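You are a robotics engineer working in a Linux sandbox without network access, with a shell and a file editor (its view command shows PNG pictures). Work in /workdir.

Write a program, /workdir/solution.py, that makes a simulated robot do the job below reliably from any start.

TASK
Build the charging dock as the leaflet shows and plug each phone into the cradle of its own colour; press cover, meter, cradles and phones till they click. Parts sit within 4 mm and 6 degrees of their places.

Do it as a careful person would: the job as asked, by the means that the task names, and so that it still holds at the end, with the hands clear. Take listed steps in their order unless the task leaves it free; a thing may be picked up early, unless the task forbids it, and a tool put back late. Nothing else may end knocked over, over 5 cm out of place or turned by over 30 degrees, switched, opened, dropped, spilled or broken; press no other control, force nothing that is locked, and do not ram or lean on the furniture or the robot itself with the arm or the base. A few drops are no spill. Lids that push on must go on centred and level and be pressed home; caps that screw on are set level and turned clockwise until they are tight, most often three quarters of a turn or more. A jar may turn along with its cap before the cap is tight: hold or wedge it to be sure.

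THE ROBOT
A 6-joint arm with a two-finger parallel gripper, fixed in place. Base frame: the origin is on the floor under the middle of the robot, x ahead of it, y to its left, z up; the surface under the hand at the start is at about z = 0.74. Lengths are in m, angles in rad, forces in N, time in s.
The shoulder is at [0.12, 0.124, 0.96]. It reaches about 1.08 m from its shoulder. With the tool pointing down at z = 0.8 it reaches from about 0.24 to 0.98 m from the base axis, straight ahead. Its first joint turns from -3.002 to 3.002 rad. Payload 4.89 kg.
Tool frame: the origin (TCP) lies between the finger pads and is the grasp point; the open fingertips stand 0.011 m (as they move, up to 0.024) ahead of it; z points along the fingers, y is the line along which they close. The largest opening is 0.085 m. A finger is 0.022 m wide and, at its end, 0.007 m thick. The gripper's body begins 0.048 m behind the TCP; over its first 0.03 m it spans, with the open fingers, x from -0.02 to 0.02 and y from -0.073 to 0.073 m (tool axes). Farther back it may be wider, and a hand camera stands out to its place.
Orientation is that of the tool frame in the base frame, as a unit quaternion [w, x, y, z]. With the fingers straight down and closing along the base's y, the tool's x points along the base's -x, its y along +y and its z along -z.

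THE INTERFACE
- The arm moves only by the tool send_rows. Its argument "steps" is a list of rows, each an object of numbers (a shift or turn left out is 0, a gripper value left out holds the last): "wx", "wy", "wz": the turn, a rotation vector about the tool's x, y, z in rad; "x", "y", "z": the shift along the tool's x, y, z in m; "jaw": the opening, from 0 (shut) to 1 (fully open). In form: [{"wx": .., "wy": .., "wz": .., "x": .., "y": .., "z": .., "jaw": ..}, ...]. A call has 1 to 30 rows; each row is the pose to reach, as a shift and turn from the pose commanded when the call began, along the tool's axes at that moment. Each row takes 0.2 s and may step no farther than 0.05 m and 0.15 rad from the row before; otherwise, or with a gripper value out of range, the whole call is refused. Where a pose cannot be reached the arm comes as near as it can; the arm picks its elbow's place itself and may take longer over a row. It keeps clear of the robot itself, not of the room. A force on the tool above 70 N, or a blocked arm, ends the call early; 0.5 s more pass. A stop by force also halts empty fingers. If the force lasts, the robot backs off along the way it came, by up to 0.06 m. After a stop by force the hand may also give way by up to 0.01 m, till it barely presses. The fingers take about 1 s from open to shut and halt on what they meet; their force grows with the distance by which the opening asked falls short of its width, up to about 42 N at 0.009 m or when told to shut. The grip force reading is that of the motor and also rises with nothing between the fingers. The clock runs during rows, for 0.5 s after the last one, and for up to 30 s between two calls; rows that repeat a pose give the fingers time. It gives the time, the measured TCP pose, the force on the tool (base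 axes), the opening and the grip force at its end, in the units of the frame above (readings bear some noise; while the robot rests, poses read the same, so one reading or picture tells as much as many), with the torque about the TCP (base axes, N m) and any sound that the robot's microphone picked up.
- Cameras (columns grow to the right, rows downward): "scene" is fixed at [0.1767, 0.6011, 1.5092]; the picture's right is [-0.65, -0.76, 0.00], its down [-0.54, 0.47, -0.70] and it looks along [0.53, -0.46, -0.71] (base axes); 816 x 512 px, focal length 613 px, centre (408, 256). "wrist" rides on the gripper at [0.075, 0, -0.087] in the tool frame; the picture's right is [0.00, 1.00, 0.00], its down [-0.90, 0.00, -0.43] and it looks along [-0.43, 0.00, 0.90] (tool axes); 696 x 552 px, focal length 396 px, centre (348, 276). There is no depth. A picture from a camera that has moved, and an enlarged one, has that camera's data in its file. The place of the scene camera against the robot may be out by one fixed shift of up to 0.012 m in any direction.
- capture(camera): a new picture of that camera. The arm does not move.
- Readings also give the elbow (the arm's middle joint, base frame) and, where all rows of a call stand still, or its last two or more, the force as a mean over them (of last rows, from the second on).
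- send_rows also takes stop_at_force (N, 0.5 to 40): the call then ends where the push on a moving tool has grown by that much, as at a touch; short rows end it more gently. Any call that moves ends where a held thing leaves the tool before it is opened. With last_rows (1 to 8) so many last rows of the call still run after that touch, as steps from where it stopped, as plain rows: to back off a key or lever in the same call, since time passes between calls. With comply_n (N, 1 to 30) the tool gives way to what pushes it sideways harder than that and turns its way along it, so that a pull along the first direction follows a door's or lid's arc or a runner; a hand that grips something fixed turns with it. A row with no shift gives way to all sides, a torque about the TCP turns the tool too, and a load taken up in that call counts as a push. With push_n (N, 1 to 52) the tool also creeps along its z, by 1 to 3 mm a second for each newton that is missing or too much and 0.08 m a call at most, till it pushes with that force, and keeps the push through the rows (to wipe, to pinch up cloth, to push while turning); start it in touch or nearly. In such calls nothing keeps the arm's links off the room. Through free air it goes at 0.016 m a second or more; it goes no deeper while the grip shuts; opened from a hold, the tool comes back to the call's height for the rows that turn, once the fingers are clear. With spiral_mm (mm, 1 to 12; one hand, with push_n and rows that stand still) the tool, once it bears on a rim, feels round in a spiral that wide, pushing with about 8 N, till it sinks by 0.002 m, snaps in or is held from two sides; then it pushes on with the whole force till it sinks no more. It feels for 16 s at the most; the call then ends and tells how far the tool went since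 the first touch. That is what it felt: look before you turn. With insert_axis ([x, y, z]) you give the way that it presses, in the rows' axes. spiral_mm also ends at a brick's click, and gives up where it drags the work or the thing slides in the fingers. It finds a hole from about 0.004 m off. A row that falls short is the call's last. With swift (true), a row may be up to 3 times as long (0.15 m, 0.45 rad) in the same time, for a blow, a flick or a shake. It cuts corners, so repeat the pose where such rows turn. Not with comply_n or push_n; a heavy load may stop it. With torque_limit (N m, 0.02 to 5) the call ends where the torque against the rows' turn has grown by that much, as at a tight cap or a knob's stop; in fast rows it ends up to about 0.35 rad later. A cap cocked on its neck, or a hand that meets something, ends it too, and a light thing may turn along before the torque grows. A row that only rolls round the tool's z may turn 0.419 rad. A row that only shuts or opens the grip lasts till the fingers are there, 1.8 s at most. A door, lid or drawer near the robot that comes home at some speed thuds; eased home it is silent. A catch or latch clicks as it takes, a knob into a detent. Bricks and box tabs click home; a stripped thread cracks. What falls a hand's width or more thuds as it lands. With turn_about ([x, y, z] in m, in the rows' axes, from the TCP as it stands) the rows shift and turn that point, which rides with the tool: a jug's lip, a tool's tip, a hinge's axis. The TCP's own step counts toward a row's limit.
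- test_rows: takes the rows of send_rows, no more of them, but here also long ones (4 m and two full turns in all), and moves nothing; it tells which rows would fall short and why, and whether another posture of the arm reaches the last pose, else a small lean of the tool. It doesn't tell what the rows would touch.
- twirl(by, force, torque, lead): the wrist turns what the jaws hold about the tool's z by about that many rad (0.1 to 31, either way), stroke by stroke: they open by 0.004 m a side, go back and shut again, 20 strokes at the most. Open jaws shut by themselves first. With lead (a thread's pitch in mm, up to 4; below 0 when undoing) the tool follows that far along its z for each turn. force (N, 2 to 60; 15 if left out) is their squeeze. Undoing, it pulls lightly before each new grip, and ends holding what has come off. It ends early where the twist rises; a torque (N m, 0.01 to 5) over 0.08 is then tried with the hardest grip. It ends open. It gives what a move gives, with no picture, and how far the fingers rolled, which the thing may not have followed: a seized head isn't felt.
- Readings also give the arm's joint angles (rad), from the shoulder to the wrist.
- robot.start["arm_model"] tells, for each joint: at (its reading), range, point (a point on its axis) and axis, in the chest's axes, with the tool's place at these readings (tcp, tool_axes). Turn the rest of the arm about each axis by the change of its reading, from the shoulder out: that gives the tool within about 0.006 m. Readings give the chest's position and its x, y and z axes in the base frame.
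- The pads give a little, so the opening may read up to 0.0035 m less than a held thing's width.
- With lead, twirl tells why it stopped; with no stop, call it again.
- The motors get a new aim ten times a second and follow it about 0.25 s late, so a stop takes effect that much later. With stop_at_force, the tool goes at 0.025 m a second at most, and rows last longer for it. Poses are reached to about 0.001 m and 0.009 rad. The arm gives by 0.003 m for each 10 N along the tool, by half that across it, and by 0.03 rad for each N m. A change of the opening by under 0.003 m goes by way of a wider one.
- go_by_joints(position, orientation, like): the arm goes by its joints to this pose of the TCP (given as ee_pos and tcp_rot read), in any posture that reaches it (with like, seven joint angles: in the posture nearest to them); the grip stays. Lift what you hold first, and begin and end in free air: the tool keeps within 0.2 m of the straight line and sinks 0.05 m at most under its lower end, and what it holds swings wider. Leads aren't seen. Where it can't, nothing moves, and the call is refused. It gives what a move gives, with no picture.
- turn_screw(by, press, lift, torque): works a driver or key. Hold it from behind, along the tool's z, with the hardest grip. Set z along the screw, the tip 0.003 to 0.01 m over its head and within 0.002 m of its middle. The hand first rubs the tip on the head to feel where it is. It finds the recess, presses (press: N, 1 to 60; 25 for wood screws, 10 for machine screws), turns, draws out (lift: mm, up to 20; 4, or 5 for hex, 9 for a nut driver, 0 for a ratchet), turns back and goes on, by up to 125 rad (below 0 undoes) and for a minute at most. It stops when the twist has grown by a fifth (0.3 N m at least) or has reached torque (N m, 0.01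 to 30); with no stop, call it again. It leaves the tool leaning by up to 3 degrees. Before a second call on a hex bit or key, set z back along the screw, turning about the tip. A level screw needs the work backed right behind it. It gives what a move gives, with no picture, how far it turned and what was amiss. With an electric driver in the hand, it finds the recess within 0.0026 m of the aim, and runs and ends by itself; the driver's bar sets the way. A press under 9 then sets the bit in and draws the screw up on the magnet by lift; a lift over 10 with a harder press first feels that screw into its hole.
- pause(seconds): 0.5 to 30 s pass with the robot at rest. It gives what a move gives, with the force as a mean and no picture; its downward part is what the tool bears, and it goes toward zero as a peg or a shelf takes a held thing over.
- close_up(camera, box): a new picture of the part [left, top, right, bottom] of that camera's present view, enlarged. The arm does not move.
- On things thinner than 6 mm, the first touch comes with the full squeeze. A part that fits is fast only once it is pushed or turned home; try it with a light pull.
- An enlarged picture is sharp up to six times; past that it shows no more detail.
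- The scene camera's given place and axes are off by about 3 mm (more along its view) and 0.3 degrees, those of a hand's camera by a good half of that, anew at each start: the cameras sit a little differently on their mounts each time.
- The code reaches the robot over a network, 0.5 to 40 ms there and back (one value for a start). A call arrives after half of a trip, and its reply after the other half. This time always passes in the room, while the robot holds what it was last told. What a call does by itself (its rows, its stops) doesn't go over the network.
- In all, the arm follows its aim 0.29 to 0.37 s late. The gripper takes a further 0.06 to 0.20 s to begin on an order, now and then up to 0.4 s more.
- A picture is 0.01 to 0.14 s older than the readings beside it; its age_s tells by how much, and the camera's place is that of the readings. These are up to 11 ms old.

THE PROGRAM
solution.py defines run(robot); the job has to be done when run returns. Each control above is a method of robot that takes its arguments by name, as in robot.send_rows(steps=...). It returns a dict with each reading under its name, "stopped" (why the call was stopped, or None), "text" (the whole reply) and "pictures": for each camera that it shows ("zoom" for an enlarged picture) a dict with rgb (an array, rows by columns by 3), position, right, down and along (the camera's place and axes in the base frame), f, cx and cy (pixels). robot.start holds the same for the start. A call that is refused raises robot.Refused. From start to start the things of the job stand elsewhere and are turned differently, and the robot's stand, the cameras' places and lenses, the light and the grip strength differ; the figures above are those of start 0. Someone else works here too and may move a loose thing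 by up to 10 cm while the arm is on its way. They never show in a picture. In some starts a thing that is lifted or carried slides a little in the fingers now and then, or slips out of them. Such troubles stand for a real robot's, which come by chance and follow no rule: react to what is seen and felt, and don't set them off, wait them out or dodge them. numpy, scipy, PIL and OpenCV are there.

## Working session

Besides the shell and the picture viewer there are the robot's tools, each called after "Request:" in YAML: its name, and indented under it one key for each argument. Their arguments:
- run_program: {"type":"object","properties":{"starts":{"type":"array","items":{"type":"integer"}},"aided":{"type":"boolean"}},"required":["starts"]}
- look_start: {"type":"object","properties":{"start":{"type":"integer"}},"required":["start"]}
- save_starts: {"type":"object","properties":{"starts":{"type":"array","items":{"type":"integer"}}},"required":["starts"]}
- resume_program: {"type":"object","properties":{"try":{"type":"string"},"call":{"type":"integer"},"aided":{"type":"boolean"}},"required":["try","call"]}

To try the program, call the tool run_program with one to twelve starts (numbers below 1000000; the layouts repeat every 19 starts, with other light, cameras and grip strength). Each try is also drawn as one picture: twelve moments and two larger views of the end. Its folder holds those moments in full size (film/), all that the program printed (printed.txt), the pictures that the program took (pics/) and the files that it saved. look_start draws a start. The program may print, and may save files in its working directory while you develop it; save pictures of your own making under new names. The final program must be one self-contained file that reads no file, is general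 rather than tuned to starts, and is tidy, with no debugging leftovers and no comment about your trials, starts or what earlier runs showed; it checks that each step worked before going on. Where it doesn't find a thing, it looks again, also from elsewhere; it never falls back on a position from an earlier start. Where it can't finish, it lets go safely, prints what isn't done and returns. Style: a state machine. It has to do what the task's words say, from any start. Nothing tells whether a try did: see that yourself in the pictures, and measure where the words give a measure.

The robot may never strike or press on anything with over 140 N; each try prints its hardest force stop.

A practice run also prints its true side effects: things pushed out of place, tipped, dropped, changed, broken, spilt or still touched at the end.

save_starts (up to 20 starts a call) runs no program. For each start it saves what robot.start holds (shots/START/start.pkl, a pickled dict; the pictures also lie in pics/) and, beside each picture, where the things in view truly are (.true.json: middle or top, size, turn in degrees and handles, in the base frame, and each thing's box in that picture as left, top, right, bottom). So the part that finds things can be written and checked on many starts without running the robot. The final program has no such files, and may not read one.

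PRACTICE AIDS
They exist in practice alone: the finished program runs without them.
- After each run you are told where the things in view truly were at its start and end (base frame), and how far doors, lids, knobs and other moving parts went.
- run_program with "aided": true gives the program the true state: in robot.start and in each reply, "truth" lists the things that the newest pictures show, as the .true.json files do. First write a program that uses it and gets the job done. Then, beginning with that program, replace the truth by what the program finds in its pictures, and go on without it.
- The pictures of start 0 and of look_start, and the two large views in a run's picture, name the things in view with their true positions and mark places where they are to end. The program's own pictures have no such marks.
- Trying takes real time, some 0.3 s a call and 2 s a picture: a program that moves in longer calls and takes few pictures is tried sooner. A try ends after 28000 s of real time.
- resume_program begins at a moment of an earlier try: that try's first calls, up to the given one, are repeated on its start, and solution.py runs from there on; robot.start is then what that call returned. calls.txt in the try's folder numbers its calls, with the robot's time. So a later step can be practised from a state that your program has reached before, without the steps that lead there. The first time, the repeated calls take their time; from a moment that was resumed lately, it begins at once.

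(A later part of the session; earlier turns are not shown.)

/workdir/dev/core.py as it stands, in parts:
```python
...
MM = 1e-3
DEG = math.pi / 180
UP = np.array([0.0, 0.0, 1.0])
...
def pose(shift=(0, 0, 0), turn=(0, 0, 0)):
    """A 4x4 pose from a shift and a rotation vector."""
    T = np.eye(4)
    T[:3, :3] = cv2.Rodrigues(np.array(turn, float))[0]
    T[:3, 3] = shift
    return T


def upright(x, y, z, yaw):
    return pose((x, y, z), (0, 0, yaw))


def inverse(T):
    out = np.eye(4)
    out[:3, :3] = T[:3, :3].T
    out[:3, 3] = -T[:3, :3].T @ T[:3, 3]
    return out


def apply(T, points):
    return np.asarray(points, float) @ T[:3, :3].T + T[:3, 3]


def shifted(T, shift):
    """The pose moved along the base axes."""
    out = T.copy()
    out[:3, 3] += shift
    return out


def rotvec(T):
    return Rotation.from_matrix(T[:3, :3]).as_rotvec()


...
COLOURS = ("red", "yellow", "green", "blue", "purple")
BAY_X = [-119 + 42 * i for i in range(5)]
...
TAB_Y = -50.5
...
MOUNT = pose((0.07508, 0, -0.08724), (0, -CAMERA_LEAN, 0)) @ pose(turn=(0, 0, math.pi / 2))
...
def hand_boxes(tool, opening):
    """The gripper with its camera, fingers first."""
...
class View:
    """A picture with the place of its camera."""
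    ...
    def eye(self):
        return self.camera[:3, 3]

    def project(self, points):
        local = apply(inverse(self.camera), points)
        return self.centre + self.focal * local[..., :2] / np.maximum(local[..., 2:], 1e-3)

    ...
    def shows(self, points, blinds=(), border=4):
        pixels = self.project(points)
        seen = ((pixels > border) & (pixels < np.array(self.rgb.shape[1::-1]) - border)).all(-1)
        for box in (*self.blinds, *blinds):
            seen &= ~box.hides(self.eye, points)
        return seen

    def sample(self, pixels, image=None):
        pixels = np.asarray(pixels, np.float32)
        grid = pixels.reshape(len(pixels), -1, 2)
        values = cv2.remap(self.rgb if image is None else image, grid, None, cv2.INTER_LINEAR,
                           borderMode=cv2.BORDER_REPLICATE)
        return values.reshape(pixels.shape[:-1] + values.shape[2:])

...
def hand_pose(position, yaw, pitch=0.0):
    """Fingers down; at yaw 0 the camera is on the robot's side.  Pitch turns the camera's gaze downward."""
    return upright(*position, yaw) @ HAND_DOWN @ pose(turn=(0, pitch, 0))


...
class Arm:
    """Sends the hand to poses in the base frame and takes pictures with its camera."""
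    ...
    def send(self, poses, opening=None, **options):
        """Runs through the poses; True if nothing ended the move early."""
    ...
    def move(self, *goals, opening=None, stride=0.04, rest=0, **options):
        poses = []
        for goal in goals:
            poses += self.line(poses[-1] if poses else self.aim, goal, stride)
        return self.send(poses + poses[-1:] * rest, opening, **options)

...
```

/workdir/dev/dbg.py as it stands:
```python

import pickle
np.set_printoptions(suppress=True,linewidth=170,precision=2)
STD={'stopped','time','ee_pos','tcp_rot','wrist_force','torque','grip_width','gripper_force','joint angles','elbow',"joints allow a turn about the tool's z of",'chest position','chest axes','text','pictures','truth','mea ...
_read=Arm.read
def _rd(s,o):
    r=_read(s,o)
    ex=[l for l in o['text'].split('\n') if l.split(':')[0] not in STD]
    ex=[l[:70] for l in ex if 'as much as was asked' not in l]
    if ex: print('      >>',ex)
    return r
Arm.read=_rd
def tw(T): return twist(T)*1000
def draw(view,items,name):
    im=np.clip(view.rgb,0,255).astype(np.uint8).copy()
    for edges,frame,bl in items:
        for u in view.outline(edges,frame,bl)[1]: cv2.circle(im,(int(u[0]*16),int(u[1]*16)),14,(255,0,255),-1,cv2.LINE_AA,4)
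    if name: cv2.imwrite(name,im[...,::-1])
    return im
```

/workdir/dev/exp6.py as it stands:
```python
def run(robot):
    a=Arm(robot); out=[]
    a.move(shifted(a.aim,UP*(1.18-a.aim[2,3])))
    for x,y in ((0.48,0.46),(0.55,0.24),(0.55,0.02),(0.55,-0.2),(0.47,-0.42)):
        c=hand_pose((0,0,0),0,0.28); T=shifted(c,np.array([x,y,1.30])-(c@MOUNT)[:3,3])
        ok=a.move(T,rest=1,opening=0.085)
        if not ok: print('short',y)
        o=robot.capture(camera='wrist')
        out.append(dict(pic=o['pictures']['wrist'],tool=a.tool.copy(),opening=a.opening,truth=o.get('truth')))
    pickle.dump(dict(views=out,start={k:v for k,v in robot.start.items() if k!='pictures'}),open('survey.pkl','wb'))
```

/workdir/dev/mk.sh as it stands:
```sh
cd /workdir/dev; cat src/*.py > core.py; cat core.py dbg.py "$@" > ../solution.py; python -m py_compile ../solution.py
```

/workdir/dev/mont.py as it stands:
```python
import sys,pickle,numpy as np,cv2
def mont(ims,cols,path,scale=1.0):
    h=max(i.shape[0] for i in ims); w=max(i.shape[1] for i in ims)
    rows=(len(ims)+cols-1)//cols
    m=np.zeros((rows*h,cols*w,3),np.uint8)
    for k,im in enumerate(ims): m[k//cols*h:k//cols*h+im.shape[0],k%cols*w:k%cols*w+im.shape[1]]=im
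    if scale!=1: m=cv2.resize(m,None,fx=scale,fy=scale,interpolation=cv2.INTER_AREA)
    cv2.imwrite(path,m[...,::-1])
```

Request:
run_program:
  starts: [29,30,31,32,33,34,35,36,37]
  aided: true

```text
start 29: the program ran to its end; ended at 13 s after 11 calls; force stops 0; side effects: none; picture: runs/017_start29/film.png
truly, at the start (base frame, m): dock base middle [0.54, 0.245, 0.753], turned -90.0 degrees; power module middle [0.732, 0.135, 0.756], turned 113.0 degrees; divider middle [0.422, -0.069, 0.786], turned 4.0 degrees; divider middle [0.457, -0.066, 0.786], turned 4.0 degrees; divider middle [0.489, -0.064, 0.786], turned 4.0 degrees; divider middle [0.518, -0.062, 0.787], turned 4.0 degrees; divider middle [0.55, -0.06, 0.787], turned 4.0 degrees; divider middle [0.582, -0.058, 0.787], turned 4.0 degrees; module cover middle [0.65, 0.252, 0.756], turned -7.0 degrees; current meter middle [0.734, 0.005, 0.75], turned 38.0 degrees; red cradle middle [0.675, 0.354, 0.756], turned -76.0 degrees; red mended phone middle [0.573, 0.496, 0.822], turned 170.0 degrees; yellow cradle middle [0.355, 0.319, 0.754], turned -167.0 degrees; yellow mended phone middle [0.651, 0.482, 0.822], turned 170.0 degrees; green cradle middle [0.4, 0.216, 0.754], turned -56.0 degrees; green mended phone middle [0.494, 0.511, 0.822], turned 170.0 degrees
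truly, at the end (base frame, m): dock base middle [0.54, 0.245, 0.753], turned -90.0 degrees; power module middle [0.732, 0.135, 0.756], turned 113.0 degrees; divider middle [0.422, -0.069, 0.786], turned 4.0 degrees; divider middle [0.457, -0.066, 0.786], turned 4.0 degrees; divider middle [0.489, -0.064, 0.786], turned 4.0 degrees; divider middle [0.518, -0.062, 0.787], turned 4.0 degrees; divider middle [0.55, -0.06, 0.787], turned 4.0 degrees; divider middle [0.582, -0.058, 0.787], turned 4.0 degrees; module cover middle [0.65, 0.252, 0.756], turned -7.0 degrees; current meter middle [0.734, 0.005, 0.75], turned 38.0 degrees; red cradle middle [0.675, 0.354, 0.756], turned -76.0 degrees; red mended phone middle [0.573, 0.496, 0.822], turned 170.0 degrees; yellow cradle middle [0.355, 0.319, 0.754], turned -167.0 degrees; yellow mended phone middle [0.651, 0.482, 0.822], turned 170.0 degrees; green cradle middle [0.4, 0.216, 0.754], turned -56.0 degrees; green mended phone middle [0.494, 0.511, 0.822], turned 170.0 degrees

start 30: the program ran to its end; ended at 13 s after 11 calls; force stops 0; side effects: none; picture: runs/017_start30/film.png
truly, at the start (base frame, m): dock base middle [0.569, 0.177, 0.752], turned 83.0 degrees; power module middle [0.819, 0.011, 0.756], turned 84.0 degrees; divider middle [0.477, -0.15, 0.785], turned 16.0 degrees; divider middle [0.511, -0.141, 0.786], turned 16.0 degrees; divider middle [0.542, -0.132, 0.786], turned 16.0 degrees; divider middle [0.57, -0.125, 0.786], turned 16.0 degrees; divider middle [0.6, -0.116, 0.787], turned 16.0 degrees; divider middle [0.631, -0.107, 0.787], turned 16.0 degrees; module cover middle [0.732, -0.037, 0.756], turned 75.0 degrees; current meter middle [0.561, -0.28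, 0.748], turned 8.0 degrees; red cradle middle [0.804, 0.21, 0.756], turned -153.0 degrees; red mended phone middle [0.625, 0.438, 0.821], turned -177.0 degrees; yellow cradle middle [0.691, 0.156, 0.756], turned -161.0 degrees; yellow mended phone middle [0.705, 0.442, 0.822], turned -177.0 degrees; green cradle middle [0.816, 0.107, 0.756], turned -26.0 degrees; green mended phone middle [0.545, 0.433, 0.821], turned -177.0 degrees
truly, at the end (base frame, m): dock base middle [0.569, 0.177, 0.752], turned 83.0 degrees; power module middle [0.819, 0.011, 0.756], turned 84.0 degrees; divider middle [0.477, -0.15, 0.785], turned 16.0 degrees; divider middle [0.511, -0.141, 0.786], turned 16.0 degrees; divider middle [0.542, -0.132, 0.786], turned 16.0 degrees; divider middle [0.57, -0.125, 0.786], turned 16.0 degrees; divider middle [0.6, -0.116, 0.787], turned 16.0 degrees; divider middle [0.631, -0.107, 0.787], turned 16.0 degrees; module cover middle [0.732, -0.037, 0.756], turned 75.0 degrees; current meter middle [0.561, -0.28, 0.748], turned 8.0 degrees; red cradle middle [0.804, 0.21, 0.756], turned -153.0 degrees; red mended phone middle [0.625, 0.438, 0.821], turned -177.0 degrees; yellow cradle middle [0.691, 0.156, 0.756], turned -161.0 degrees; yellow mended phone middle [0.705, 0.442, 0.822], turned -177.0 degrees; green cradle middle [0.816, 0.107, 0.756], turned -26.0 degrees; green mended phone middle [0.545, 0.433, 0.821], turned -177.0 degrees

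start 31: the program ran to its end; ended at 12 s after 11 calls; force stops 0; side effects: none; picture: runs/017_start31/film.png
truly, at the start (base frame, m): dock base middle [0.5, 0.17, 0.752], turned 66.0 degrees; power module middle [0.823, 0.023, 0.756], turned -51.0 degrees; divider middle [0.506, -0.098, 0.786], turned 8.0 degrees; divider middle [0.541, -0.093, 0.786], turned 8.0 degrees; divider middle [0.572, -0.089, 0.786], turned 8.0 degrees; divider middle [0.601, -0.085, 0.786], turned 8.0 degrees; divider middle [0.633, -0.08, 0.787], turned 8.0 degrees; divider middle [0.664, -0.076, 0.787], turned 8.0 degrees; module cover middle [0.771, -0.204, 0.755], turned 57.0 degrees; current meter middle [0.815, 0.142, 0.75], turned -12.0 degrees; red cradle middle [0.693, 0.244, 0.756], turned 17.0 degrees; red mended phone middle [0.68, 0.46, 0.822], turned 180.0 degrees; yellow cradle middle [0.478, 0.444, 0.754], turned -159.0 degrees; yellow mended phone middle [0.76, 0.46, 0.822], turned 180.0 degrees; green cradle middle [0.805, 0.253, 0.756], turned -23.0 degrees; green mended phone middle [0.6, 0.46, 0.822], turned 180.0 degrees
truly, at the end (base frame, m): dock base middle [0.5, 0.17, 0.752], turned 66.0 degrees; power module middle [0.823, 0.023, 0.756], turned -51.0 degrees; divider middle [0.506, -0.098, 0.786], turned 8.0 degrees; divider middle [0.541, -0.093, 0.786], turned 8.0 degrees; divider middle [0.572, -0.089, 0.786], turned 8.0 degrees; divider middle [0.601, -0.085, 0.786], turned 8.0 degrees; divider middle [0.633, -0.08, 0.787], turned 8.0 degrees; divider middle [0.664, -0.076, 0.787], turned 8.0 degrees; module cover middle [0.771, -0.204, 0.755], turned 57.0 degrees; current meter middle [0.815, 0.142, 0.75], turned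 -12.0 degrees; green cradle middle [0.805, 0.253, 0.756], turned -23.0 degrees

start 32: the program ran to its end; ended at 12 s after 11 calls; force stops 0; side effects: none; picture: runs/017_start32/film.png
truly, at the start (base frame, m): dock base middle [0.64, 0.095, 0.753], turned -90.0 degrees; power module middle [0.508, -0.016, 0.754], turned -115.0 degrees; divider middle [0.552, -0.199, 0.787], turned 14.0 degrees; divider middle [0.586, -0.191, 0.787], turned 14.0 degrees; divider middle [0.617, -0.183, 0.787], turned 14.0 degrees; divider middle [0.648, -0.175, 0.787], turned 14.0 degrees; divider middle [0.676, -0.169, 0.787], turned 14.0 degrees; divider middle [0.707, -0.161, 0.787], turned 14.0 degrees; module cover middle [0.837, -0.131, 0.756], turned -39.0 degrees; current meter middle [0.741, 0.054, 0.75], turned 87.0 degrees; red cradle middle [0.791, 0.131, 0.756], turned -123.0 degrees; red mended phone middle [0.624, 0.379, 0.821], turned 167.0 degrees; yellow cradle middle [0.742, 0.279, 0.756], turned -94.0 degrees; yellow mended phone middle [0.702, 0.361, 0.822], turned 167.0 degrees; green cradle middle [0.837, -0.008, 0.756], turned 166.0 degrees; green mended phone middle [0.546, 0.397, 0.821], turned 167.0 degrees
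truly, at the end (base frame, m): dock base middle [0.64, 0.095, 0.753], turned -90.0 degrees; power module middle [0.508, -0.016, 0.754], turned -115.0 degrees; divider middle [0.552, -0.199, 0.787], turned 14.0 degrees; divider middle [0.586, -0.191, 0.787], turned 14.0 degrees; divider middle [0.617, -0.183, 0.787], turned 14.0 degrees; divider middle [0.648, -0.175, 0.787], turned 14.0 degrees; divider middle [0.676, -0.169, 0.787], turned 14.0 degrees; divider middle [0.707, -0.161, 0.787], turned 14.0 degrees; module cover middle [0.837, -0.131, 0.756], turned -39.0 degrees; current meter middle [0.741, 0.054, 0.75], turned 87.0 degrees; red cradle middle [0.791, 0.131, 0.756], turned -123.0 degrees; green cradle middle [0.837, -0.008, 0.756], turned 166.0 degrees; blue cradle middle [0.445, 0.127, 0.754], turned -169.0 degrees; purple cradle middle [0.766, 0.205, 0.756], turned -82.0 degrees

start 33: the program ran to its end; ended at 11 s after 11 calls; force stops 0; side effects: none; picture: runs/017_start33/film.png
truly, at the start (base frame, m): dock base middle [0.64, 0.195, 0.753], turned -90.0 degrees; power module middle [0.482, 0.202, 0.754], turned -161.0 degrees; divider middle [0.506, -0.126, 0.786], turned -1.0 degrees; divider middle [0.542, -0.126, 0.786], turned -1.0 degrees; divider middle [0.573, -0.127, 0.786], turned -1.0 degrees; divider middle [0.602, -0.128, 0.786], turned -1.0 degrees; divider middle [0.634, -0.129, 0.787], turned -1.0 degrees; divider middle [0.666, -0.129, 0.787], turned -1.0 degrees; module cover middle [0.764, -0.003, 0.756], turned -58.0 degrees; current meter middle [0.499, 0.097, 0.748], turned 48.0 degrees; red cradle middle [0.8, 0.2, 0.756], turned -86.0 degrees; red mended phone middle [0.616, 0.497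, 0.821], turned 163.0 degrees; yellow cradle middle [0.82, 0.124, 0.756], turned 51.0 degrees; yellow mended phone middle [0.693, 0.474, 0.822], turned 163.0 degrees; green cradle middle [0.562, 0.385, 0.756], turned -91.0 degrees; green mended phone middle [0.54, 0.52, 0.821], turned 163.0 degrees
truly, at the end (base frame, m): dock base middle [0.64, 0.195, 0.753], turned -90.0 degrees; divider middle [0.506, -0.126, 0.786], turned -1.0 degrees; divider middle [0.542, -0.126, 0.786], turned -1.0 degrees; divider middle [0.573, -0.127, 0.786], turned -1.0 degrees; divider middle [0.602, -0.128, 0.786], turned -1.0 degrees; divider middle [0.634, -0.129, 0.787], turned -1.0 degrees; divider middle [0.666, -0.129, 0.787], turned -1.0 degrees; module cover middle [0.764, -0.003, 0.756], turned -58.0 degrees; red cradle middle [0.8, 0.2, 0.756], turned -86.0 degrees; red mended phone middle [0.616, 0.497, 0.821], turned 163.0 degrees; yellow cradle middle [0.82, 0.124, 0.756], turned 51.0 degrees; yellow mended phone middle [0.693, 0.474, 0.822], turned 163.0 degrees; green cradle middle [0.562, 0.385, 0.756], turned -91.0 degrees; green mended phone middle [0.54, 0.52, 0.821], turned 163.0 degrees; blue cradle middle [0.806, 0.299, 0.756], turned -72.0 degrees; blue mended phone middle [0.654, 0.485, 0.822], turned 163.0 degrees

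start 34: the program ran to its end; ended at 14 s after 11 calls; force stops 0; side effects: none; picture: runs/017_start34/film.png
truly, at the start (base frame, m): dock base middle [0.59, 0.095, 0.753], turned -90.0 degrees; power module middle [0.749, 0.036, 0.756], turned -149.0 degrees; divider middle [0.415, -0.227, 0.785], turned 2.0 degrees; divider middle [0.45, -0.225, 0.785], turned 2.0 degrees; divider middle [0.482, -0.224, 0.786], turned 2.0 degrees; divider middle [0.511, -0.223, 0.786], turned 2.0 degrees; divider middle [0.543, -0.222, 0.787], turned 2.0 degrees; divider middle [0.575, -0.221, 0.787], turned 2.0 degrees; module cover middle [0.731, -0.066, 0.756], turned -71.0 degrees; current meter middle [0.461, 0.11, 0.748], turned 59.0 degrees; red cradle middle [0.681, 0.129, 0.756], turned 175.0 degrees; red mended phone middle [0.644, 0.37, 0.822], turned -178.0 degrees; yellow cradle middle [0.717, 0.249, 0.756], turned -108.0 degrees; yellow mended phone middle [0.724, 0.372, 0.822], turned -178.0 degrees; green cradle middle [0.388, 0.091, 0.754], turned 150.0 degrees; green mended phone middle [0.565, 0.367, 0.822], turned -178.0 degrees
truly, at the end (base frame, m): dock base middle [0.59, 0.095, 0.753], turned -90.0 degrees; power module middle [0.749, 0.036, 0.756], turned -149.0 degrees; divider middle [0.415, -0.227, 0.785], turned 2.0 degrees; divider middle [0.45, -0.225, 0.785], turned 2.0 degrees; divider middle [0.482, -0.224, 0.786], turned 2.0 degrees; divider middle [0.511, -0.223, 0.786], turned 2.0 degrees; divider middle [0.543, -0.222, 0.787], turned 2.0 degrees; divider middle [0.575, -0.221, 0.787], turned 2.0 degrees; module cover middle [0.731, -0.066, 0.756], turned -71.0 degrees; current meter middle [0.461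, 0.11, 0.748], turned 59.0 degrees; red cradle middle [0.681, 0.129, 0.756], turned 175.0 degrees; red mended phone middle [0.644, 0.37, 0.822], turned -178.0 degrees; yellow cradle middle [0.717, 0.249, 0.756], turned -108.0 degrees; yellow mended phone middle [0.724, 0.372, 0.822], turned -178.0 degrees; green cradle middle [0.388, 0.091, 0.754], turned 150.0 degrees; green mended phone middle [0.565, 0.367, 0.822], turned -178.0 degrees

start 35: the program ran to its end; ended at 13 s after 11 calls; force stops 0; side effects: none; picture: runs/017_start35/film.png
truly, at the start (base frame, m): dock base middle [0.627, 0.026, 0.752], turned -167.0 degrees; power module middle [0.654, 0.32, 0.756], turned 30.0 degrees; divider middle [0.564, -0.172, 0.786], turned -13.0 degrees; divider middle [0.599, -0.18, 0.786], turned -13.0 degrees; divider middle [0.63, -0.187, 0.786], turned -13.0 degrees; divider middle [0.658, -0.193, 0.786], turned -13.0 degrees; divider middle [0.689, -0.2, 0.787], turned -13.0 degrees; divider middle [0.72, -0.207, 0.787], turned -13.0 degrees; module cover middle [0.836, -0.238, 0.755], turned 83.0 degrees; current meter middle [0.877, -0.151, 0.75], turned -75.0 degrees; red cradle middle [0.878, 0.216, 0.756], turned -173.0 degrees; red mended phone middle [0.688, 0.456, 0.822], turned -171.0 degrees; yellow cradle middle [0.835, 0.313, 0.756], turned 95.0 degrees; yellow mended phone middle [0.767, 0.469, 0.822], turned -171.0 degrees; green cradle middle [0.855, 0.102, 0.756], turned -153.0 degrees; green mended phone middle [0.609, 0.444, 0.822], turned -171.0 degrees
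truly, at the end (base frame, m): dock base middle [0.627, 0.026, 0.752], turned -167.0 degrees; power module middle [0.654, 0.32, 0.756], turned 30.0 degrees; divider middle [0.564, -0.172, 0.786], turned -13.0 degrees; divider middle [0.599, -0.18, 0.786], turned -13.0 degrees; divider middle [0.63, -0.187, 0.786], turned -13.0 degrees; divider middle [0.658, -0.193, 0.786], turned -13.0 degrees; divider middle [0.689, -0.2, 0.787], turned -13.0 degrees; divider middle [0.72, -0.207, 0.787], turned -13.0 degrees; module cover middle [0.836, -0.238, 0.755], turned 83.0 degrees; current meter middle [0.877, -0.151, 0.75], turned -75.0 degrees; red cradle middle [0.878, 0.216, 0.756], turned -173.0 degrees; red mended phone middle [0.688, 0.456, 0.822], turned -171.0 degrees; yellow cradle middle [0.835, 0.313, 0.756], turned 95.0 degrees; yellow mended phone middle [0.767, 0.469, 0.822], turned -171.0 degrees; green cradle middle [0.855, 0.102, 0.756], turned -153.0 degrees; green mended phone middle [0.609, 0.444, 0.822], turned -171.0 degrees

start 36: the program ran to its end; ended at 13 s after 11 calls; force stops 0; side effects: none; picture: runs/017_start36/film.png
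truly, at the start (base frame, m): dock base middle [0.445, 0.062, 0.752], turned 178.0 degrees; power module middle [0.642, 0.013, 0.756], turned 0.0 degrees; divider middle [0.514, -0.11, 0.787], turned -12.0 degrees; divider middle [0.548, -0.117, 0.787], turned -12.0 degrees; divider middle [0.58, -0.124, 0.787], turned -12.0 degrees; divider middle [0.611, -0.131, 0.787], turned -12.0 degrees; divider middle [0.639, -0.137, 0.787], turned -12.0 degrees; divider middle [0.671, -0.144, 0.787], turned -12.0 degrees; module cover middle [0.725, 0.045, 0.756], turned -84.0 degrees; current meter middle [0.736, -0.045, 0.75], turned -151.0 degrees; red cradle middle [0.519, 0.378, 0.756], turned -2.0 degrees; red mended phone middle [0.632, 0.496, 0.822], turned 179.0 degrees; yellow cradle middle [0.746, 0.367, 0.756], turned -154.0 degrees; yellow mended phone middle [0.712, 0.494, 0.822], turned 179.0 degrees; green cradle middle [0.664, 0.186, 0.756], turned -103.0 degrees; green mended phone middle [0.552, 0.498, 0.822], turned 179.0 degrees
truly, at the end (base frame, m): dock base middle [0.445, 0.062, 0.752], turned 178.0 degrees; power module middle [0.642, 0.013, 0.756], turned 0.0 degrees; divider middle [0.514, -0.11, 0.787], turned -12.0 degrees; divider middle [0.548, -0.117, 0.787], turned -12.0 degrees; divider middle [0.58, -0.124, 0.787], turned -12.0 degrees; divider middle [0.611, -0.131, 0.787], turned -12.0 degrees; divider middle [0.639, -0.137, 0.787], turned -12.0 degrees; divider middle [0.671, -0.144, 0.787], turned -12.0 degrees; module cover middle [0.725, 0.045, 0.756], turned -84.0 degrees; current meter middle [0.736, -0.045, 0.75], turned -151.0 degrees; red cradle middle [0.519, 0.378, 0.756], turned -2.0 degrees; red mended phone middle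 [0.632, 0.496, 0.822], turned 179.0 degrees; yellow cradle middle [0.746, 0.367, 0.756], turned -154.0 degrees; yellow mended phone middle [0.712, 0.494, 0.822], turned 179.0 degrees; green cradle middle [0.664, 0.186, 0.756], turned -103.0 degrees; green mended phone middle [0.552, 0.498, 0.822], turned 179.0 degrees

start 37: the program ran to its end; ended at 15 s after 11 calls; force stops 0; side effects: none; picture: runs/017_start37/film.png
truly, at the start (base frame, m): dock base middle [0.54, 0.195, 0.753], turned -90.0 degrees; power module middle [0.706, 0.064, 0.756], turned -179.0 degrees; divider middle [0.461, -0.027, 0.787], turned 2.0 degrees; divider middle [0.496, -0.026, 0.787], turned 2.0 degrees; divider middle [0.528, -0.025, 0.787], turned 2.0 degrees; divider middle [0.56, -0.024, 0.787], turned 2.0 degrees; divider middle [0.589, -0.023, 0.787], turned 2.0 degrees; divider middle [0.621, -0.022, 0.787], turned 2.0 degrees; module cover middle [0.632, -0.184, 0.755], turned -43.0 degrees; current meter middle [0.725, -0.097, 0.75], turned -66.0 degrees; red cradle middle [0.716, 0.264, 0.756], turned 135.0 degrees; red mended phone middle [0.583, 0.502, 0.822], turned -174.0 degrees; yellow cradle middle [0.362, 0.387, 0.754], turned 16.0 degrees; yellow mended phone middle [0.663, 0.51, 0.822], turned -174.0 degrees; green cradle middle [0.723, 0.181, 0.756], turned -91.0 degrees; green mended phone middle [0.503, 0.494, 0.822], turned -174.0 degrees
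truly, at the end (base frame, m): dock base middle [0.54, 0.195, 0.753], turned -90.0 degrees; power module middle [0.706, 0.064, 0.756], turned -179.0 degrees; divider middle [0.461, -0.027, 0.787], turned 2.0 degrees; divider middle [0.496, -0.026, 0.787], turned 2.0 degrees; divider middle [0.528, -0.025, 0.787], turned 2.0 degrees; divider middle [0.56, -0.024, 0.787], turned 2.0 degrees; divider middle [0.589, -0.023, 0.787], turned 2.0 degrees; divider middle [0.621, -0.022, 0.787], turned 2.0 degrees; module cover middle [0.632, -0.184, 0.755], turned -43.0 degrees; current meter middle [0.725, -0.097, 0.75], turned -66.0 degrees; red cradle middle [0.716, 0.264, 0.756], turned 135.0 degrees; red mended phone middle [0.583, 0.502, 0.822], turned -174.0 degrees; yellow cradle middle [0.362, 0.387, 0.754], turned 16.0 degrees; yellow mended phone middle [0.663, 0.51, 0.822], turned -174.0 degrees; green cradle middle [0.723, 0.181, 0.756], turned -91.0 degrees; green mended phone middle [0.503, 0.494, 0.822], turned -174.0 degrees
```

```bash
cd /workdir/dev
python - <<'EOF'
import pickle,glob
from mont import mont
ims=[]
for s in range(19,38):
    o=pickle.load(open(glob.glob(f'../runs/*_start{s}/survey.pkl')[0],'rb'))['views']
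    ims.append(o[4 if s==22 else 1]['pic']['rgb'][::-1,::-1][:400])
mont(ims,4,'../pics/sv.png',0.72)
EOF
```

```text
(no output)
```

View /workdir/pics/sv.png

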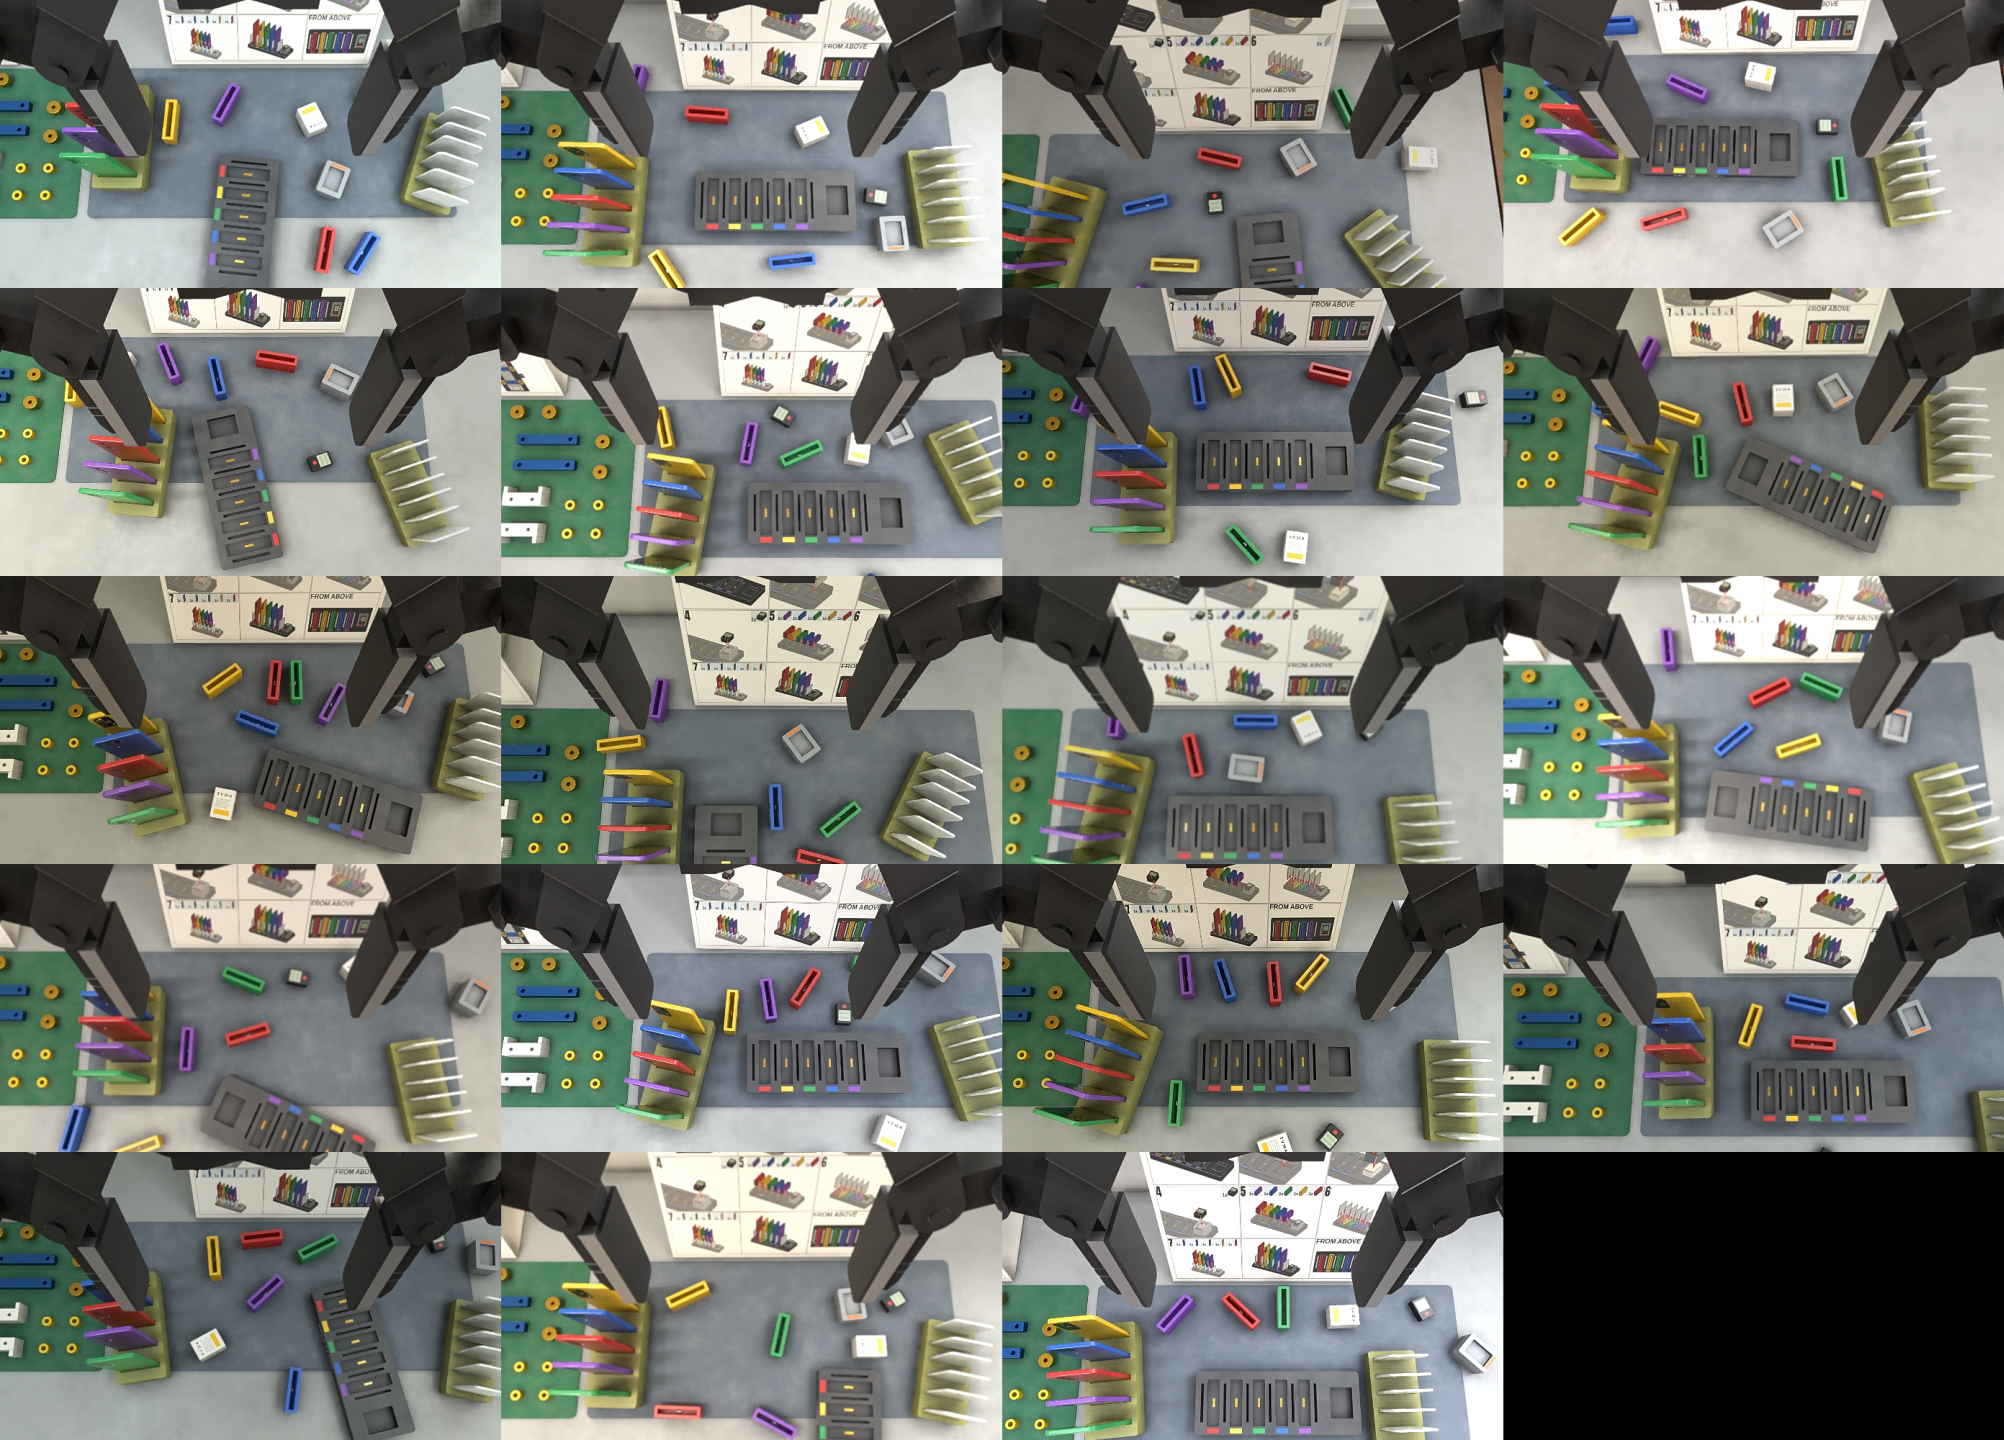

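```bash
cd /workdir/dev && cat > data.py <<'EOF'
import pickle,glob
from core import *
np.set_printoptions(suppress=True,linewidth=170,precision=2)
def load(s):
    d=pickle.load(open(glob.glob(f'/workdir/runs/*_start{s}/survey.pkl')[0],'rb'))
    views=[View(v['pic'],v['tool']@MOUNT,hand_boxes(v['tool'],v['opening'])[:9]) for v in d['views']]
    T={}
    for tr in [d['start']['truth']]+[v['truth'] for v in d['views']]:
        for t in tr:
            F=upright(t['centre'][0],t['centre'][1],t['foot_top_z'][1],t['yaw']*DEG)
            L=T.setdefault(t['name'],[])
            if not any(np.linalg.norm(F[:3,3]-G[:3,3])<0.005 for G in L): L.append(F)
    return views,T,d['start']
EOF
cat > col.py <<'EOF'
from data import *
from collections import defaultdict
S=defaultdict(list)
for s in range(19,38):
    views,T,_=load(s)
    px=np.vstack([v.rgb[300::4,::4].reshape(-1,3) for v in views])
    mx,mn=px.max(1),px.min(1); ok=(mx-mn<0.22*mx)&(mx<250); ok&=mx>np.percentile(mx[ok],50)
    w=np.median(px[ok],0); g=w.mean()/w
    def add(tag,F,pts):
        for v in views:
            P=apply(F,np.array(pts)*MM)
            if v.shows(P).all() and np.linalg.norm(P[0,:2]-v.eye[:2])<0.33:
                c=np.median(v.sample(v.project(P)),0)*g; h=cv2.cvtColor((c/255).astype(np.float32)[None,None],cv2.COLOR_RGB2HSV)[0,0]
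                S[tag].append([(h[0]+30)%360-30,h[1],h[2]*255/np.percentile(v.rgb.max(2),90)])
    for k,c in enumerate(COLOURS):
        for F in T.get(c+' cradle',[]): add(c+' cradle',F,[(x,y,0) for x in (-8,8) for y in (-20,0,20)])
        for F in T.get(c+' mended phone',[]): add(c+' phone',F,[(0,y,-2) for y in (-20,0,20)])
        add(c+' tab',T['dock base'][0],[(BAY_X[k]+x,TAB_Y,0) for x in (-4,0,4)])
    add('dock',T['dock base'][0],[(85,y,0) for y in (-20,0,20)])
    add('stripe',T['power module'][0],[(x,-16,0) for x in (-6,0,6)]); add('module',T['power module'][0],[(x,-5,0) for x in (-16,0,16)])
    add('orange',T['module cover'][0],[(x,-27,0) for x in (-6,0,6)]); add('cover',T['module cover'][0],[(x,0,0) for x in (-20,20)])
    add('dot',T['current meter'][0],[(x,-12.7,0) for x in (-1,0,1)]); add('display',T['current meter'][0],[(x,6,0) for x in (-5,0,5)]); add('meter',T['current meter'][0],[(x,-13,0) for x in (-10,10)])
    for F in T['divider'][2:3]: add('rack',F,[(x,y,-63) for x in (-16,16) for y in (-39,39)]); add('divider',F,[(0,y,-3) for y in (-20,0,20)])
    print(s,g,end=';')
print()
for k,v in S.items():
    p=np.percentile(v,[3,50,97],axis=0); print(f'{k:14s}',len(v),'h',p[:,0].round(),'s',p[:,1],'v',p[:,2])
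EOF
sh mk.sh exp6.py; python col.py
cat > leaf.py <<'EOF'
from data import *
sift=cv2.SIFT_create(contrastThreshold=0.02)
for s in range(19,38,1):
    views,T,_=load(s); P=[]
    F=[sift.detectAndCompute(cv2.cvtColor(v.rgb.astype(np.uint8),cv2.COLOR_RGB2GRAY),None) for v in views]
    for i in range(4):
        a,b=views[i],views[i+1]
        m=[x for x,y in cv2.BFMatcher().knnMatch(F[i][1],F[i+1][1],k=2) if x.distance<0.8*y.distance]
        u=np.array([F[i][0][x.queryIdx].pt for x in m]); w=np.array([F[i+1][0][x.trainIdx].pt for x in m])
        Ms=[np.array([[v.focal,0,v.centre[0]],[0,v.focal,v.centre[1]],[0,0,1]])@inverse(v.camera)[:3] for v in (a,b)]
        X=cv2.triangulatePoints(*Ms,u.T,w.T); X=(X[:3]/X[3]).T
        ok=(np.linalg.norm(a.project(X)-u,axis=1)<1.5)&(X[:,2]>0.76)&(X[:,2]<1.1)&(np.abs(X[:,:2]).max(1)<1.3)
        P.append(X[ok])
    P=np.vstack(P); best=None; rng=np.random.default_rng(0)
    for k in range(500):
        q=P[rng.choice(len(P),3,replace=False)]; n=np.cross(q[1]-q[0],q[2]-q[0]); n/=np.linalg.norm(n)+1e-12
        inl=np.abs((P-q[0])@n)<0.004
        if abs(n[2])<0.85 and (best is None or inl.sum()>best.sum()): best=inl
    Q=P[best]; c=Q.mean(0); n=np.linalg.svd(Q-c)[2][2]; n*=np.sign(n[2])
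    print(s,len(P),len(Q),'n',n,'lean',round(math.degrees(math.asin(n[2]))),'foot x %.3f'%(c[0]+(c[2]-0.742)*n[2]/n[0]),'y',np.percentile(Q[:,1],[0,3,97,100]),'ztop %.2f'%Q[:,2].max())
EOF
python leaf.py
```

```text
19 [1.02 0.99 0.98];20 [1.03 1.   0.97];21 [0.97 0.99 1.04];22 [0.96 1.   1.04];23 [1.03 0.99 0.98];24 [0.97 1.   1.03];25 [1. 1. 1.];26 [0.95 0.98 1.08];27 [0.95 0.98 1.09];28 [0.98 0.97 1.05];29 [0.99 0.98 1.03];30 [0.99 1.01 1.  ];31 [0.96 0.99 1.06];32 [1.01 1.   0.99];33 [0.99 0.98 1.03];34 [1.   0.99 1.02];35 [1.03 1.   0.97];36 [0.96 0.99 1.06];37 [1.01 1.   0.99];
red cradle     32 h [-1.  1.  3.] s [0.45 0.59 0.66] v [0.73 0.97 1.1 ]
red phone      34 h [-1.  2.  3.] s [0.44 0.68 0.74] v [0.91 1.04 1.12]
red tab        54 h [0. 1. 3.] s [0.6  0.63 0.68] v [0.93 1.04 1.13]
yellow cradle  33 h [44. 49. 64.] s [0.42 0.6  0.78] v [0.77 1.12 1.21]
yellow tab     56 h [44. 51. 61.] s [0.52 0.6  0.78] v [1.   1.13 1.29]
green cradle   35 h [134. 139. 143.] s [0.4  0.5  0.54] v [0.61 0.81 0.95]
green phone    37 h [131. 138. 141.] s [0.22 0.5  0.6 ] v [0.81 0.9  1.07]
green tab      53 h [133. 139. 140.] s [0.48 0.53 0.57] v [0.73 0.85 0.92]
blue tab       53 h [220. 221. 222.] s [0.56 0.62 0.66] v [0.91 1.03 1.12]
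purple tab     52 h [269. 271. 279.] s [0.43 0.49 0.53] v [0.87 0.98 1.07]
dock           52 h [ 27. 227. 248.] s [0.02 0.04 0.07] v [0.42 0.49 0.59]
stripe         41 h [45. 50. 63.] s [0.38 0.58 0.79] v [1.01 1.13 1.3 ]
module         40 h [-23. 193. 306.] s [0.   0.03 0.1 ] v [1.02 1.15 1.35]
orange         36 h [11. 25. 30.] s [0.15 0.44 0.63] v [0.87 1.02 1.09]
cover          32 h [ 45. 216. 226.] s [0.02 0.05 0.08] v [0.79 0.88 0.99]
dot            42 h [-6.  3.  6.] s [0.2  0.53 0.69] v [0.77 1.02 1.18]
display        37 h [ 67.  99. 150.] s [0.03 0.1  0.15] v [0.92 1.04 1.12]
meter          40 h [-13. 180. 297.] s [0.02 0.04 0.14] v [0.21 0.36 0.75]
rack           46 h [54. 59. 63.] s [0.17 0.35 0.42] v [0.58 0.71 0.8 ]
divider        45 h [ 21.  59. 235.] s [0.01 0.05 0.17] v [0.62 0.96 1.28]
yellow phone   25 h [45. 49. 59.] s [0.48 0.68 0.83] v [0.93 1.12 1.27]
19 122 122 n [-0.04  0.08  1.  ] lean 85 foot x -0.139 y [-0.19 -0.09  0.4   0.51] ztop 1.08
20 168 85 n [-0.87  0.    0.49] lean 30 foot x 0.880 y [-0.01  0.    0.33  0.33] ztop 0.87
21 144 144 n [-0.18 -0.01  0.98] lean 79 foot x 0.379 y [-0.59 -0.53  0.48  0.58] ztop 0.91
22 200 200 n [-0.11 -0.01  0.99] lean 83 foot x 0.369 y [-0.65 -0.57  0.59  0.67] ztop 0.96
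23 82 82 n [-0.02  0.01  1.  ] lean 89 foot x -1.349 y [-0.61 -0.6   0.42  0.6 ] ztop 0.83
24 154 154 n [-0.11  0.01  0.99] lean 83 foot x 0.301 y [-0.26 -0.09  0.66  0.71] ztop 1.09
25 143 143 n [-0.05  0.09  0.99] lean 84 foot x -0.120 y [-0.12 -0.09  0.35  0.4 ] ztop 1.09
26 187 187 n [-0.05  0.02  1.  ] lean 87 foot x 0.020 y [-0.17 -0.1   0.43  0.64] ztop 1.01
27 143 143 n [-0.08  0.01  1.  ] lean 86 foot x 0.248 y [-0.18 -0.15  0.59  0.71] ztop 0.86
28 165 165 n [-0.16  0.07  0.98] lean 80 foot x 0.282 y [-0.11 -0.04  0.46  0.6 ] ztop 1.08
29 254 254 n [-0.2   0.02  0.98] lean 78 foot x 0.410 y [-0.64 -0.53  0.4   0.44] ztop 1.09
30 211 211 n [-0.13  0.03  0.99] lean 82 foot x 0.407 y [-0.29 -0.05  0.43  0.71] ztop 0.97
31 199 109 n [-0.87  0.    0.5 ] lean 30 foot x 0.885 y [-0.    0.01  0.34  0.39] ztop 0.87
32 126 126 n [-0.09  0.02  1.  ] lean 85 foot x 0.314 y [-0.21 -0.11  0.36  0.71] ztop 0.97
33 107 107 n [-0.07  0.02  1.  ] lean 86 foot x 0.193 y [-0.59 -0.09  0.42  0.44] ztop 0.86
34 165 64 n [-0.87 -0.    0.5 ] lean 30 foot x 0.833 y [-0.1  -0.09  0.34  0.71] ztop 0.88
35 118 118 n [-0.03  0.02  1.  ] lean 88 foot x -0.309 y [-0.25 -0.2   0.41  0.7 ] ztop 0.97
36 250 250 n [-0.15  0.03  0.99] lean 81 foot x 0.356 y [-0.63 -0.06  0.4   0.47] ztop 1.04
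37 142 142 n [-0.1  -0.03  0.99] lean 84 foot x 0.196 y [-0.65 -0.07  0.41  0.51] ztop 0.95
```

```bash
cd /workdir/dev && sed -i 's/if abs(n\[2\])<0.85 and/if np.linalg.norm(n)>0.5 and abs(n[2])<0.85 and/' leaf.py && cat >> leaf.py <<'EOF'
    if s in (21,30,37):
        fx=c[0]+(c[2]-0.742)*n[2]/n[0]
        yy,ss=np.meshgrid(np.arange(0.55,-0.1,-0.001),np.arange(0.22,-0.03,-0.001))
        G=np.stack([fx+ss*0.5,yy,0.742+ss*0.866],-1); acc=[]
        for v in views[:4]:
            im=v.sample(v.project(G)); im[~v.shows(G.reshape(-1,3)).reshape(G.shape[:2])]=np.nan; acc.append(im)
        cv2.imwrite(f'../pics/lf{s}.png',np.nan_to_num(np.nanmedian(acc,0))[...,::-1])
EOF
python leaf.py 2>/dev/null; python - <<'EOF'
import cv2,pickle,numpy as np
from mont import mont
ims=[cv2.imread(f'../pics/lf{s}.png')[...,::-1] for s in (21,30,37)]
A=np.vstack(ims)
B=np.vstack([pickle.load(open(f'../shots/{s}/start.pkl','rb'))['pictures']['scene']['rgb'][:375] for s in (2,11)])
cv2.imwrite('../pics/lf.png',np.hstack([A[:750],B])[...,::-1])
EOF
```

```text
19 122 51 n [-0.86 -0.    0.51] lean 30 foot x 0.935 y [0.01 0.01 0.34 0.35] ztop 0.83
20 168 85 n [-0.87  0.    0.49] lean 30 foot x 0.880 y [-0.01  0.    0.33  0.33] ztop 0.87
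21 144 55 n [-0.87 -0.02  0.5 ] lean 30 foot x 0.784 y [0.11 0.12 0.39 0.41] ztop 0.91
22 200 97 n [-0.86  0.    0.52] lean 31 foot x 0.881 y [-0.42 -0.42  0.42  0.42] ztop 0.87
23 82 26 n [-0.8  -0.01  0.6 ] lean 37 foot x 0.973 y [0.06 0.06 0.26 0.27] ztop 0.80
24 154 71 n [-0.86 -0.01  0.5 ] lean 30 foot x 0.836 y [-0.09 -0.08  0.27  0.29] ztop 0.87
25 143 46 n [-0.86 -0.    0.51] lean 31 foot x 0.932 y [0.01 0.01 0.35 0.36] ztop 0.84
26 187 71 n [-0.86 -0.01  0.51] lean 31 foot x 0.927 y [0.02 0.02 0.35 0.35] ztop 0.82
27 143 38 n [-0.86 -0.    0.51] lean 31 foot x 0.925 y [0.01 0.01 0.36 0.41] ztop 0.85
28 165 52 n [-0.86 -0.01  0.51] lean 31 foot x 0.783 y [-0.04 -0.04  0.31  0.34] ztop 0.93
29 254 119 n [-0.87 -0.    0.5 ] lean 30 foot x 0.784 y [0.06 0.07 0.4  0.41] ztop 0.92
30 211 94 n [-0.87  0.    0.5 ] lean 30 foot x 0.880 y [-0.04 -0.02  0.31  0.32] ztop 0.87
31 199 109 n [-0.87  0.    0.5 ] lean 30 foot x 0.885 y [-0.    0.01  0.34  0.39] ztop 0.87
32 126 47 n [-0.86  0.01  0.51] lean 31 foot x 0.881 y [-0.04 -0.02  0.3   0.71] ztop 0.86
33 107 22 n [-0.86  0.    0.52] lean 31 foot x 0.873 y [0.11 0.11 0.42 0.43] ztop 0.86
34 165 64 n [-0.87 -0.    0.5 ] lean 30 foot x 0.833 y [-0.1  -0.09  0.34  0.71] ztop 0.88
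35 118 40 n [-0.87 -0.    0.49] lean 30 foot x 0.934 y [-0.04 -0.04  0.3   0.31] ztop 0.82
36 250 108 n [-0.87 -0.01  0.5 ] lean 30 foot x 0.836 y [-0.    0.01  0.36  0.39] ztop 0.90
37 142 53 n [-0.86  0.01  0.5 ] lean 30 foot x 0.784 y [0.05 0.08 0.39 0.4 ] ztop 0.93
```

View /workdir/pics/lf.png

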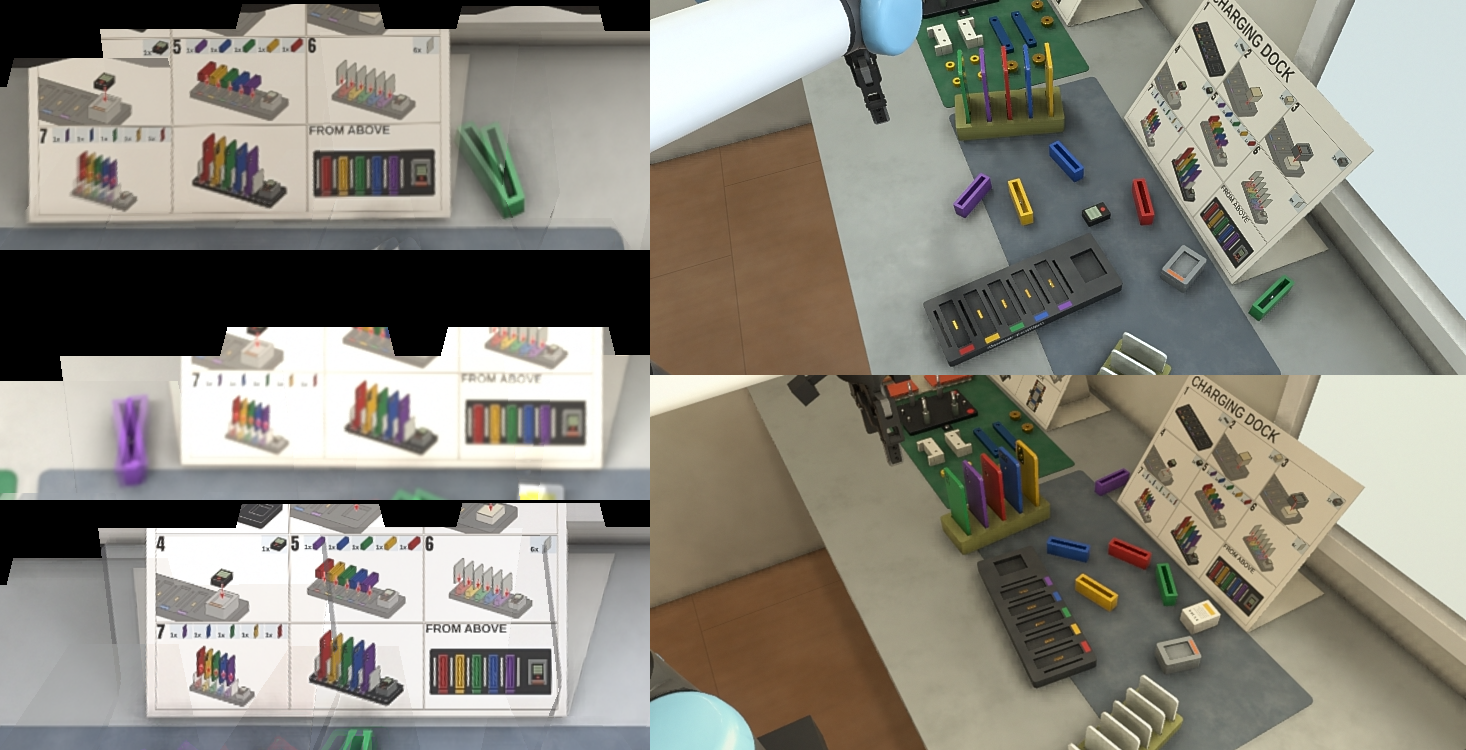

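```bash
cd /workdir/dev
cat > exp7.py <<'EOF'
def run(robot):
    a=Arm(robot); rng=np.random.default_rng(1); log=[]
    for mode in ('keep','centre'):
      for rep in range(6):
        a.move(hand_pose((0.59+rng.uniform(-.02,.02),0.15+rng.uniform(-.02,.02),1.02),rng.uniform(-2,2))@pose(turn=rng.normal(0,0.01,3)),rest=1)
        for dz,n,kw in [(1.5,1,{})]*4+[(4.5,3,{})]*2+[(6,1,{})]+[(5,5,dict(stop_at_force=6))]:
            before=a.tool.copy(); base=a.aim.copy()
            if mode=='centre': base=a.tool.copy(); base[2,3]=a.aim[2,3]
            a.send([shifted(base,-UP*dz*MM*(k+1)/n) for k in range(n)],**kw)
            log.append((mode,dz,*((a.tool[:3,3]-before[:3,3])*1000),*(rotvec(a.tool@inverse(before))*1000),*((before[:3,3]-base[:3,3])*1000)[:2],*((a.tool[:3,3]-a.aim[:3,3])*1000)))
    pickle.dump(log,open('jit.pkl','wb'))
EOF
sh mk.sh exp7.py
```

```text
(no output)
```

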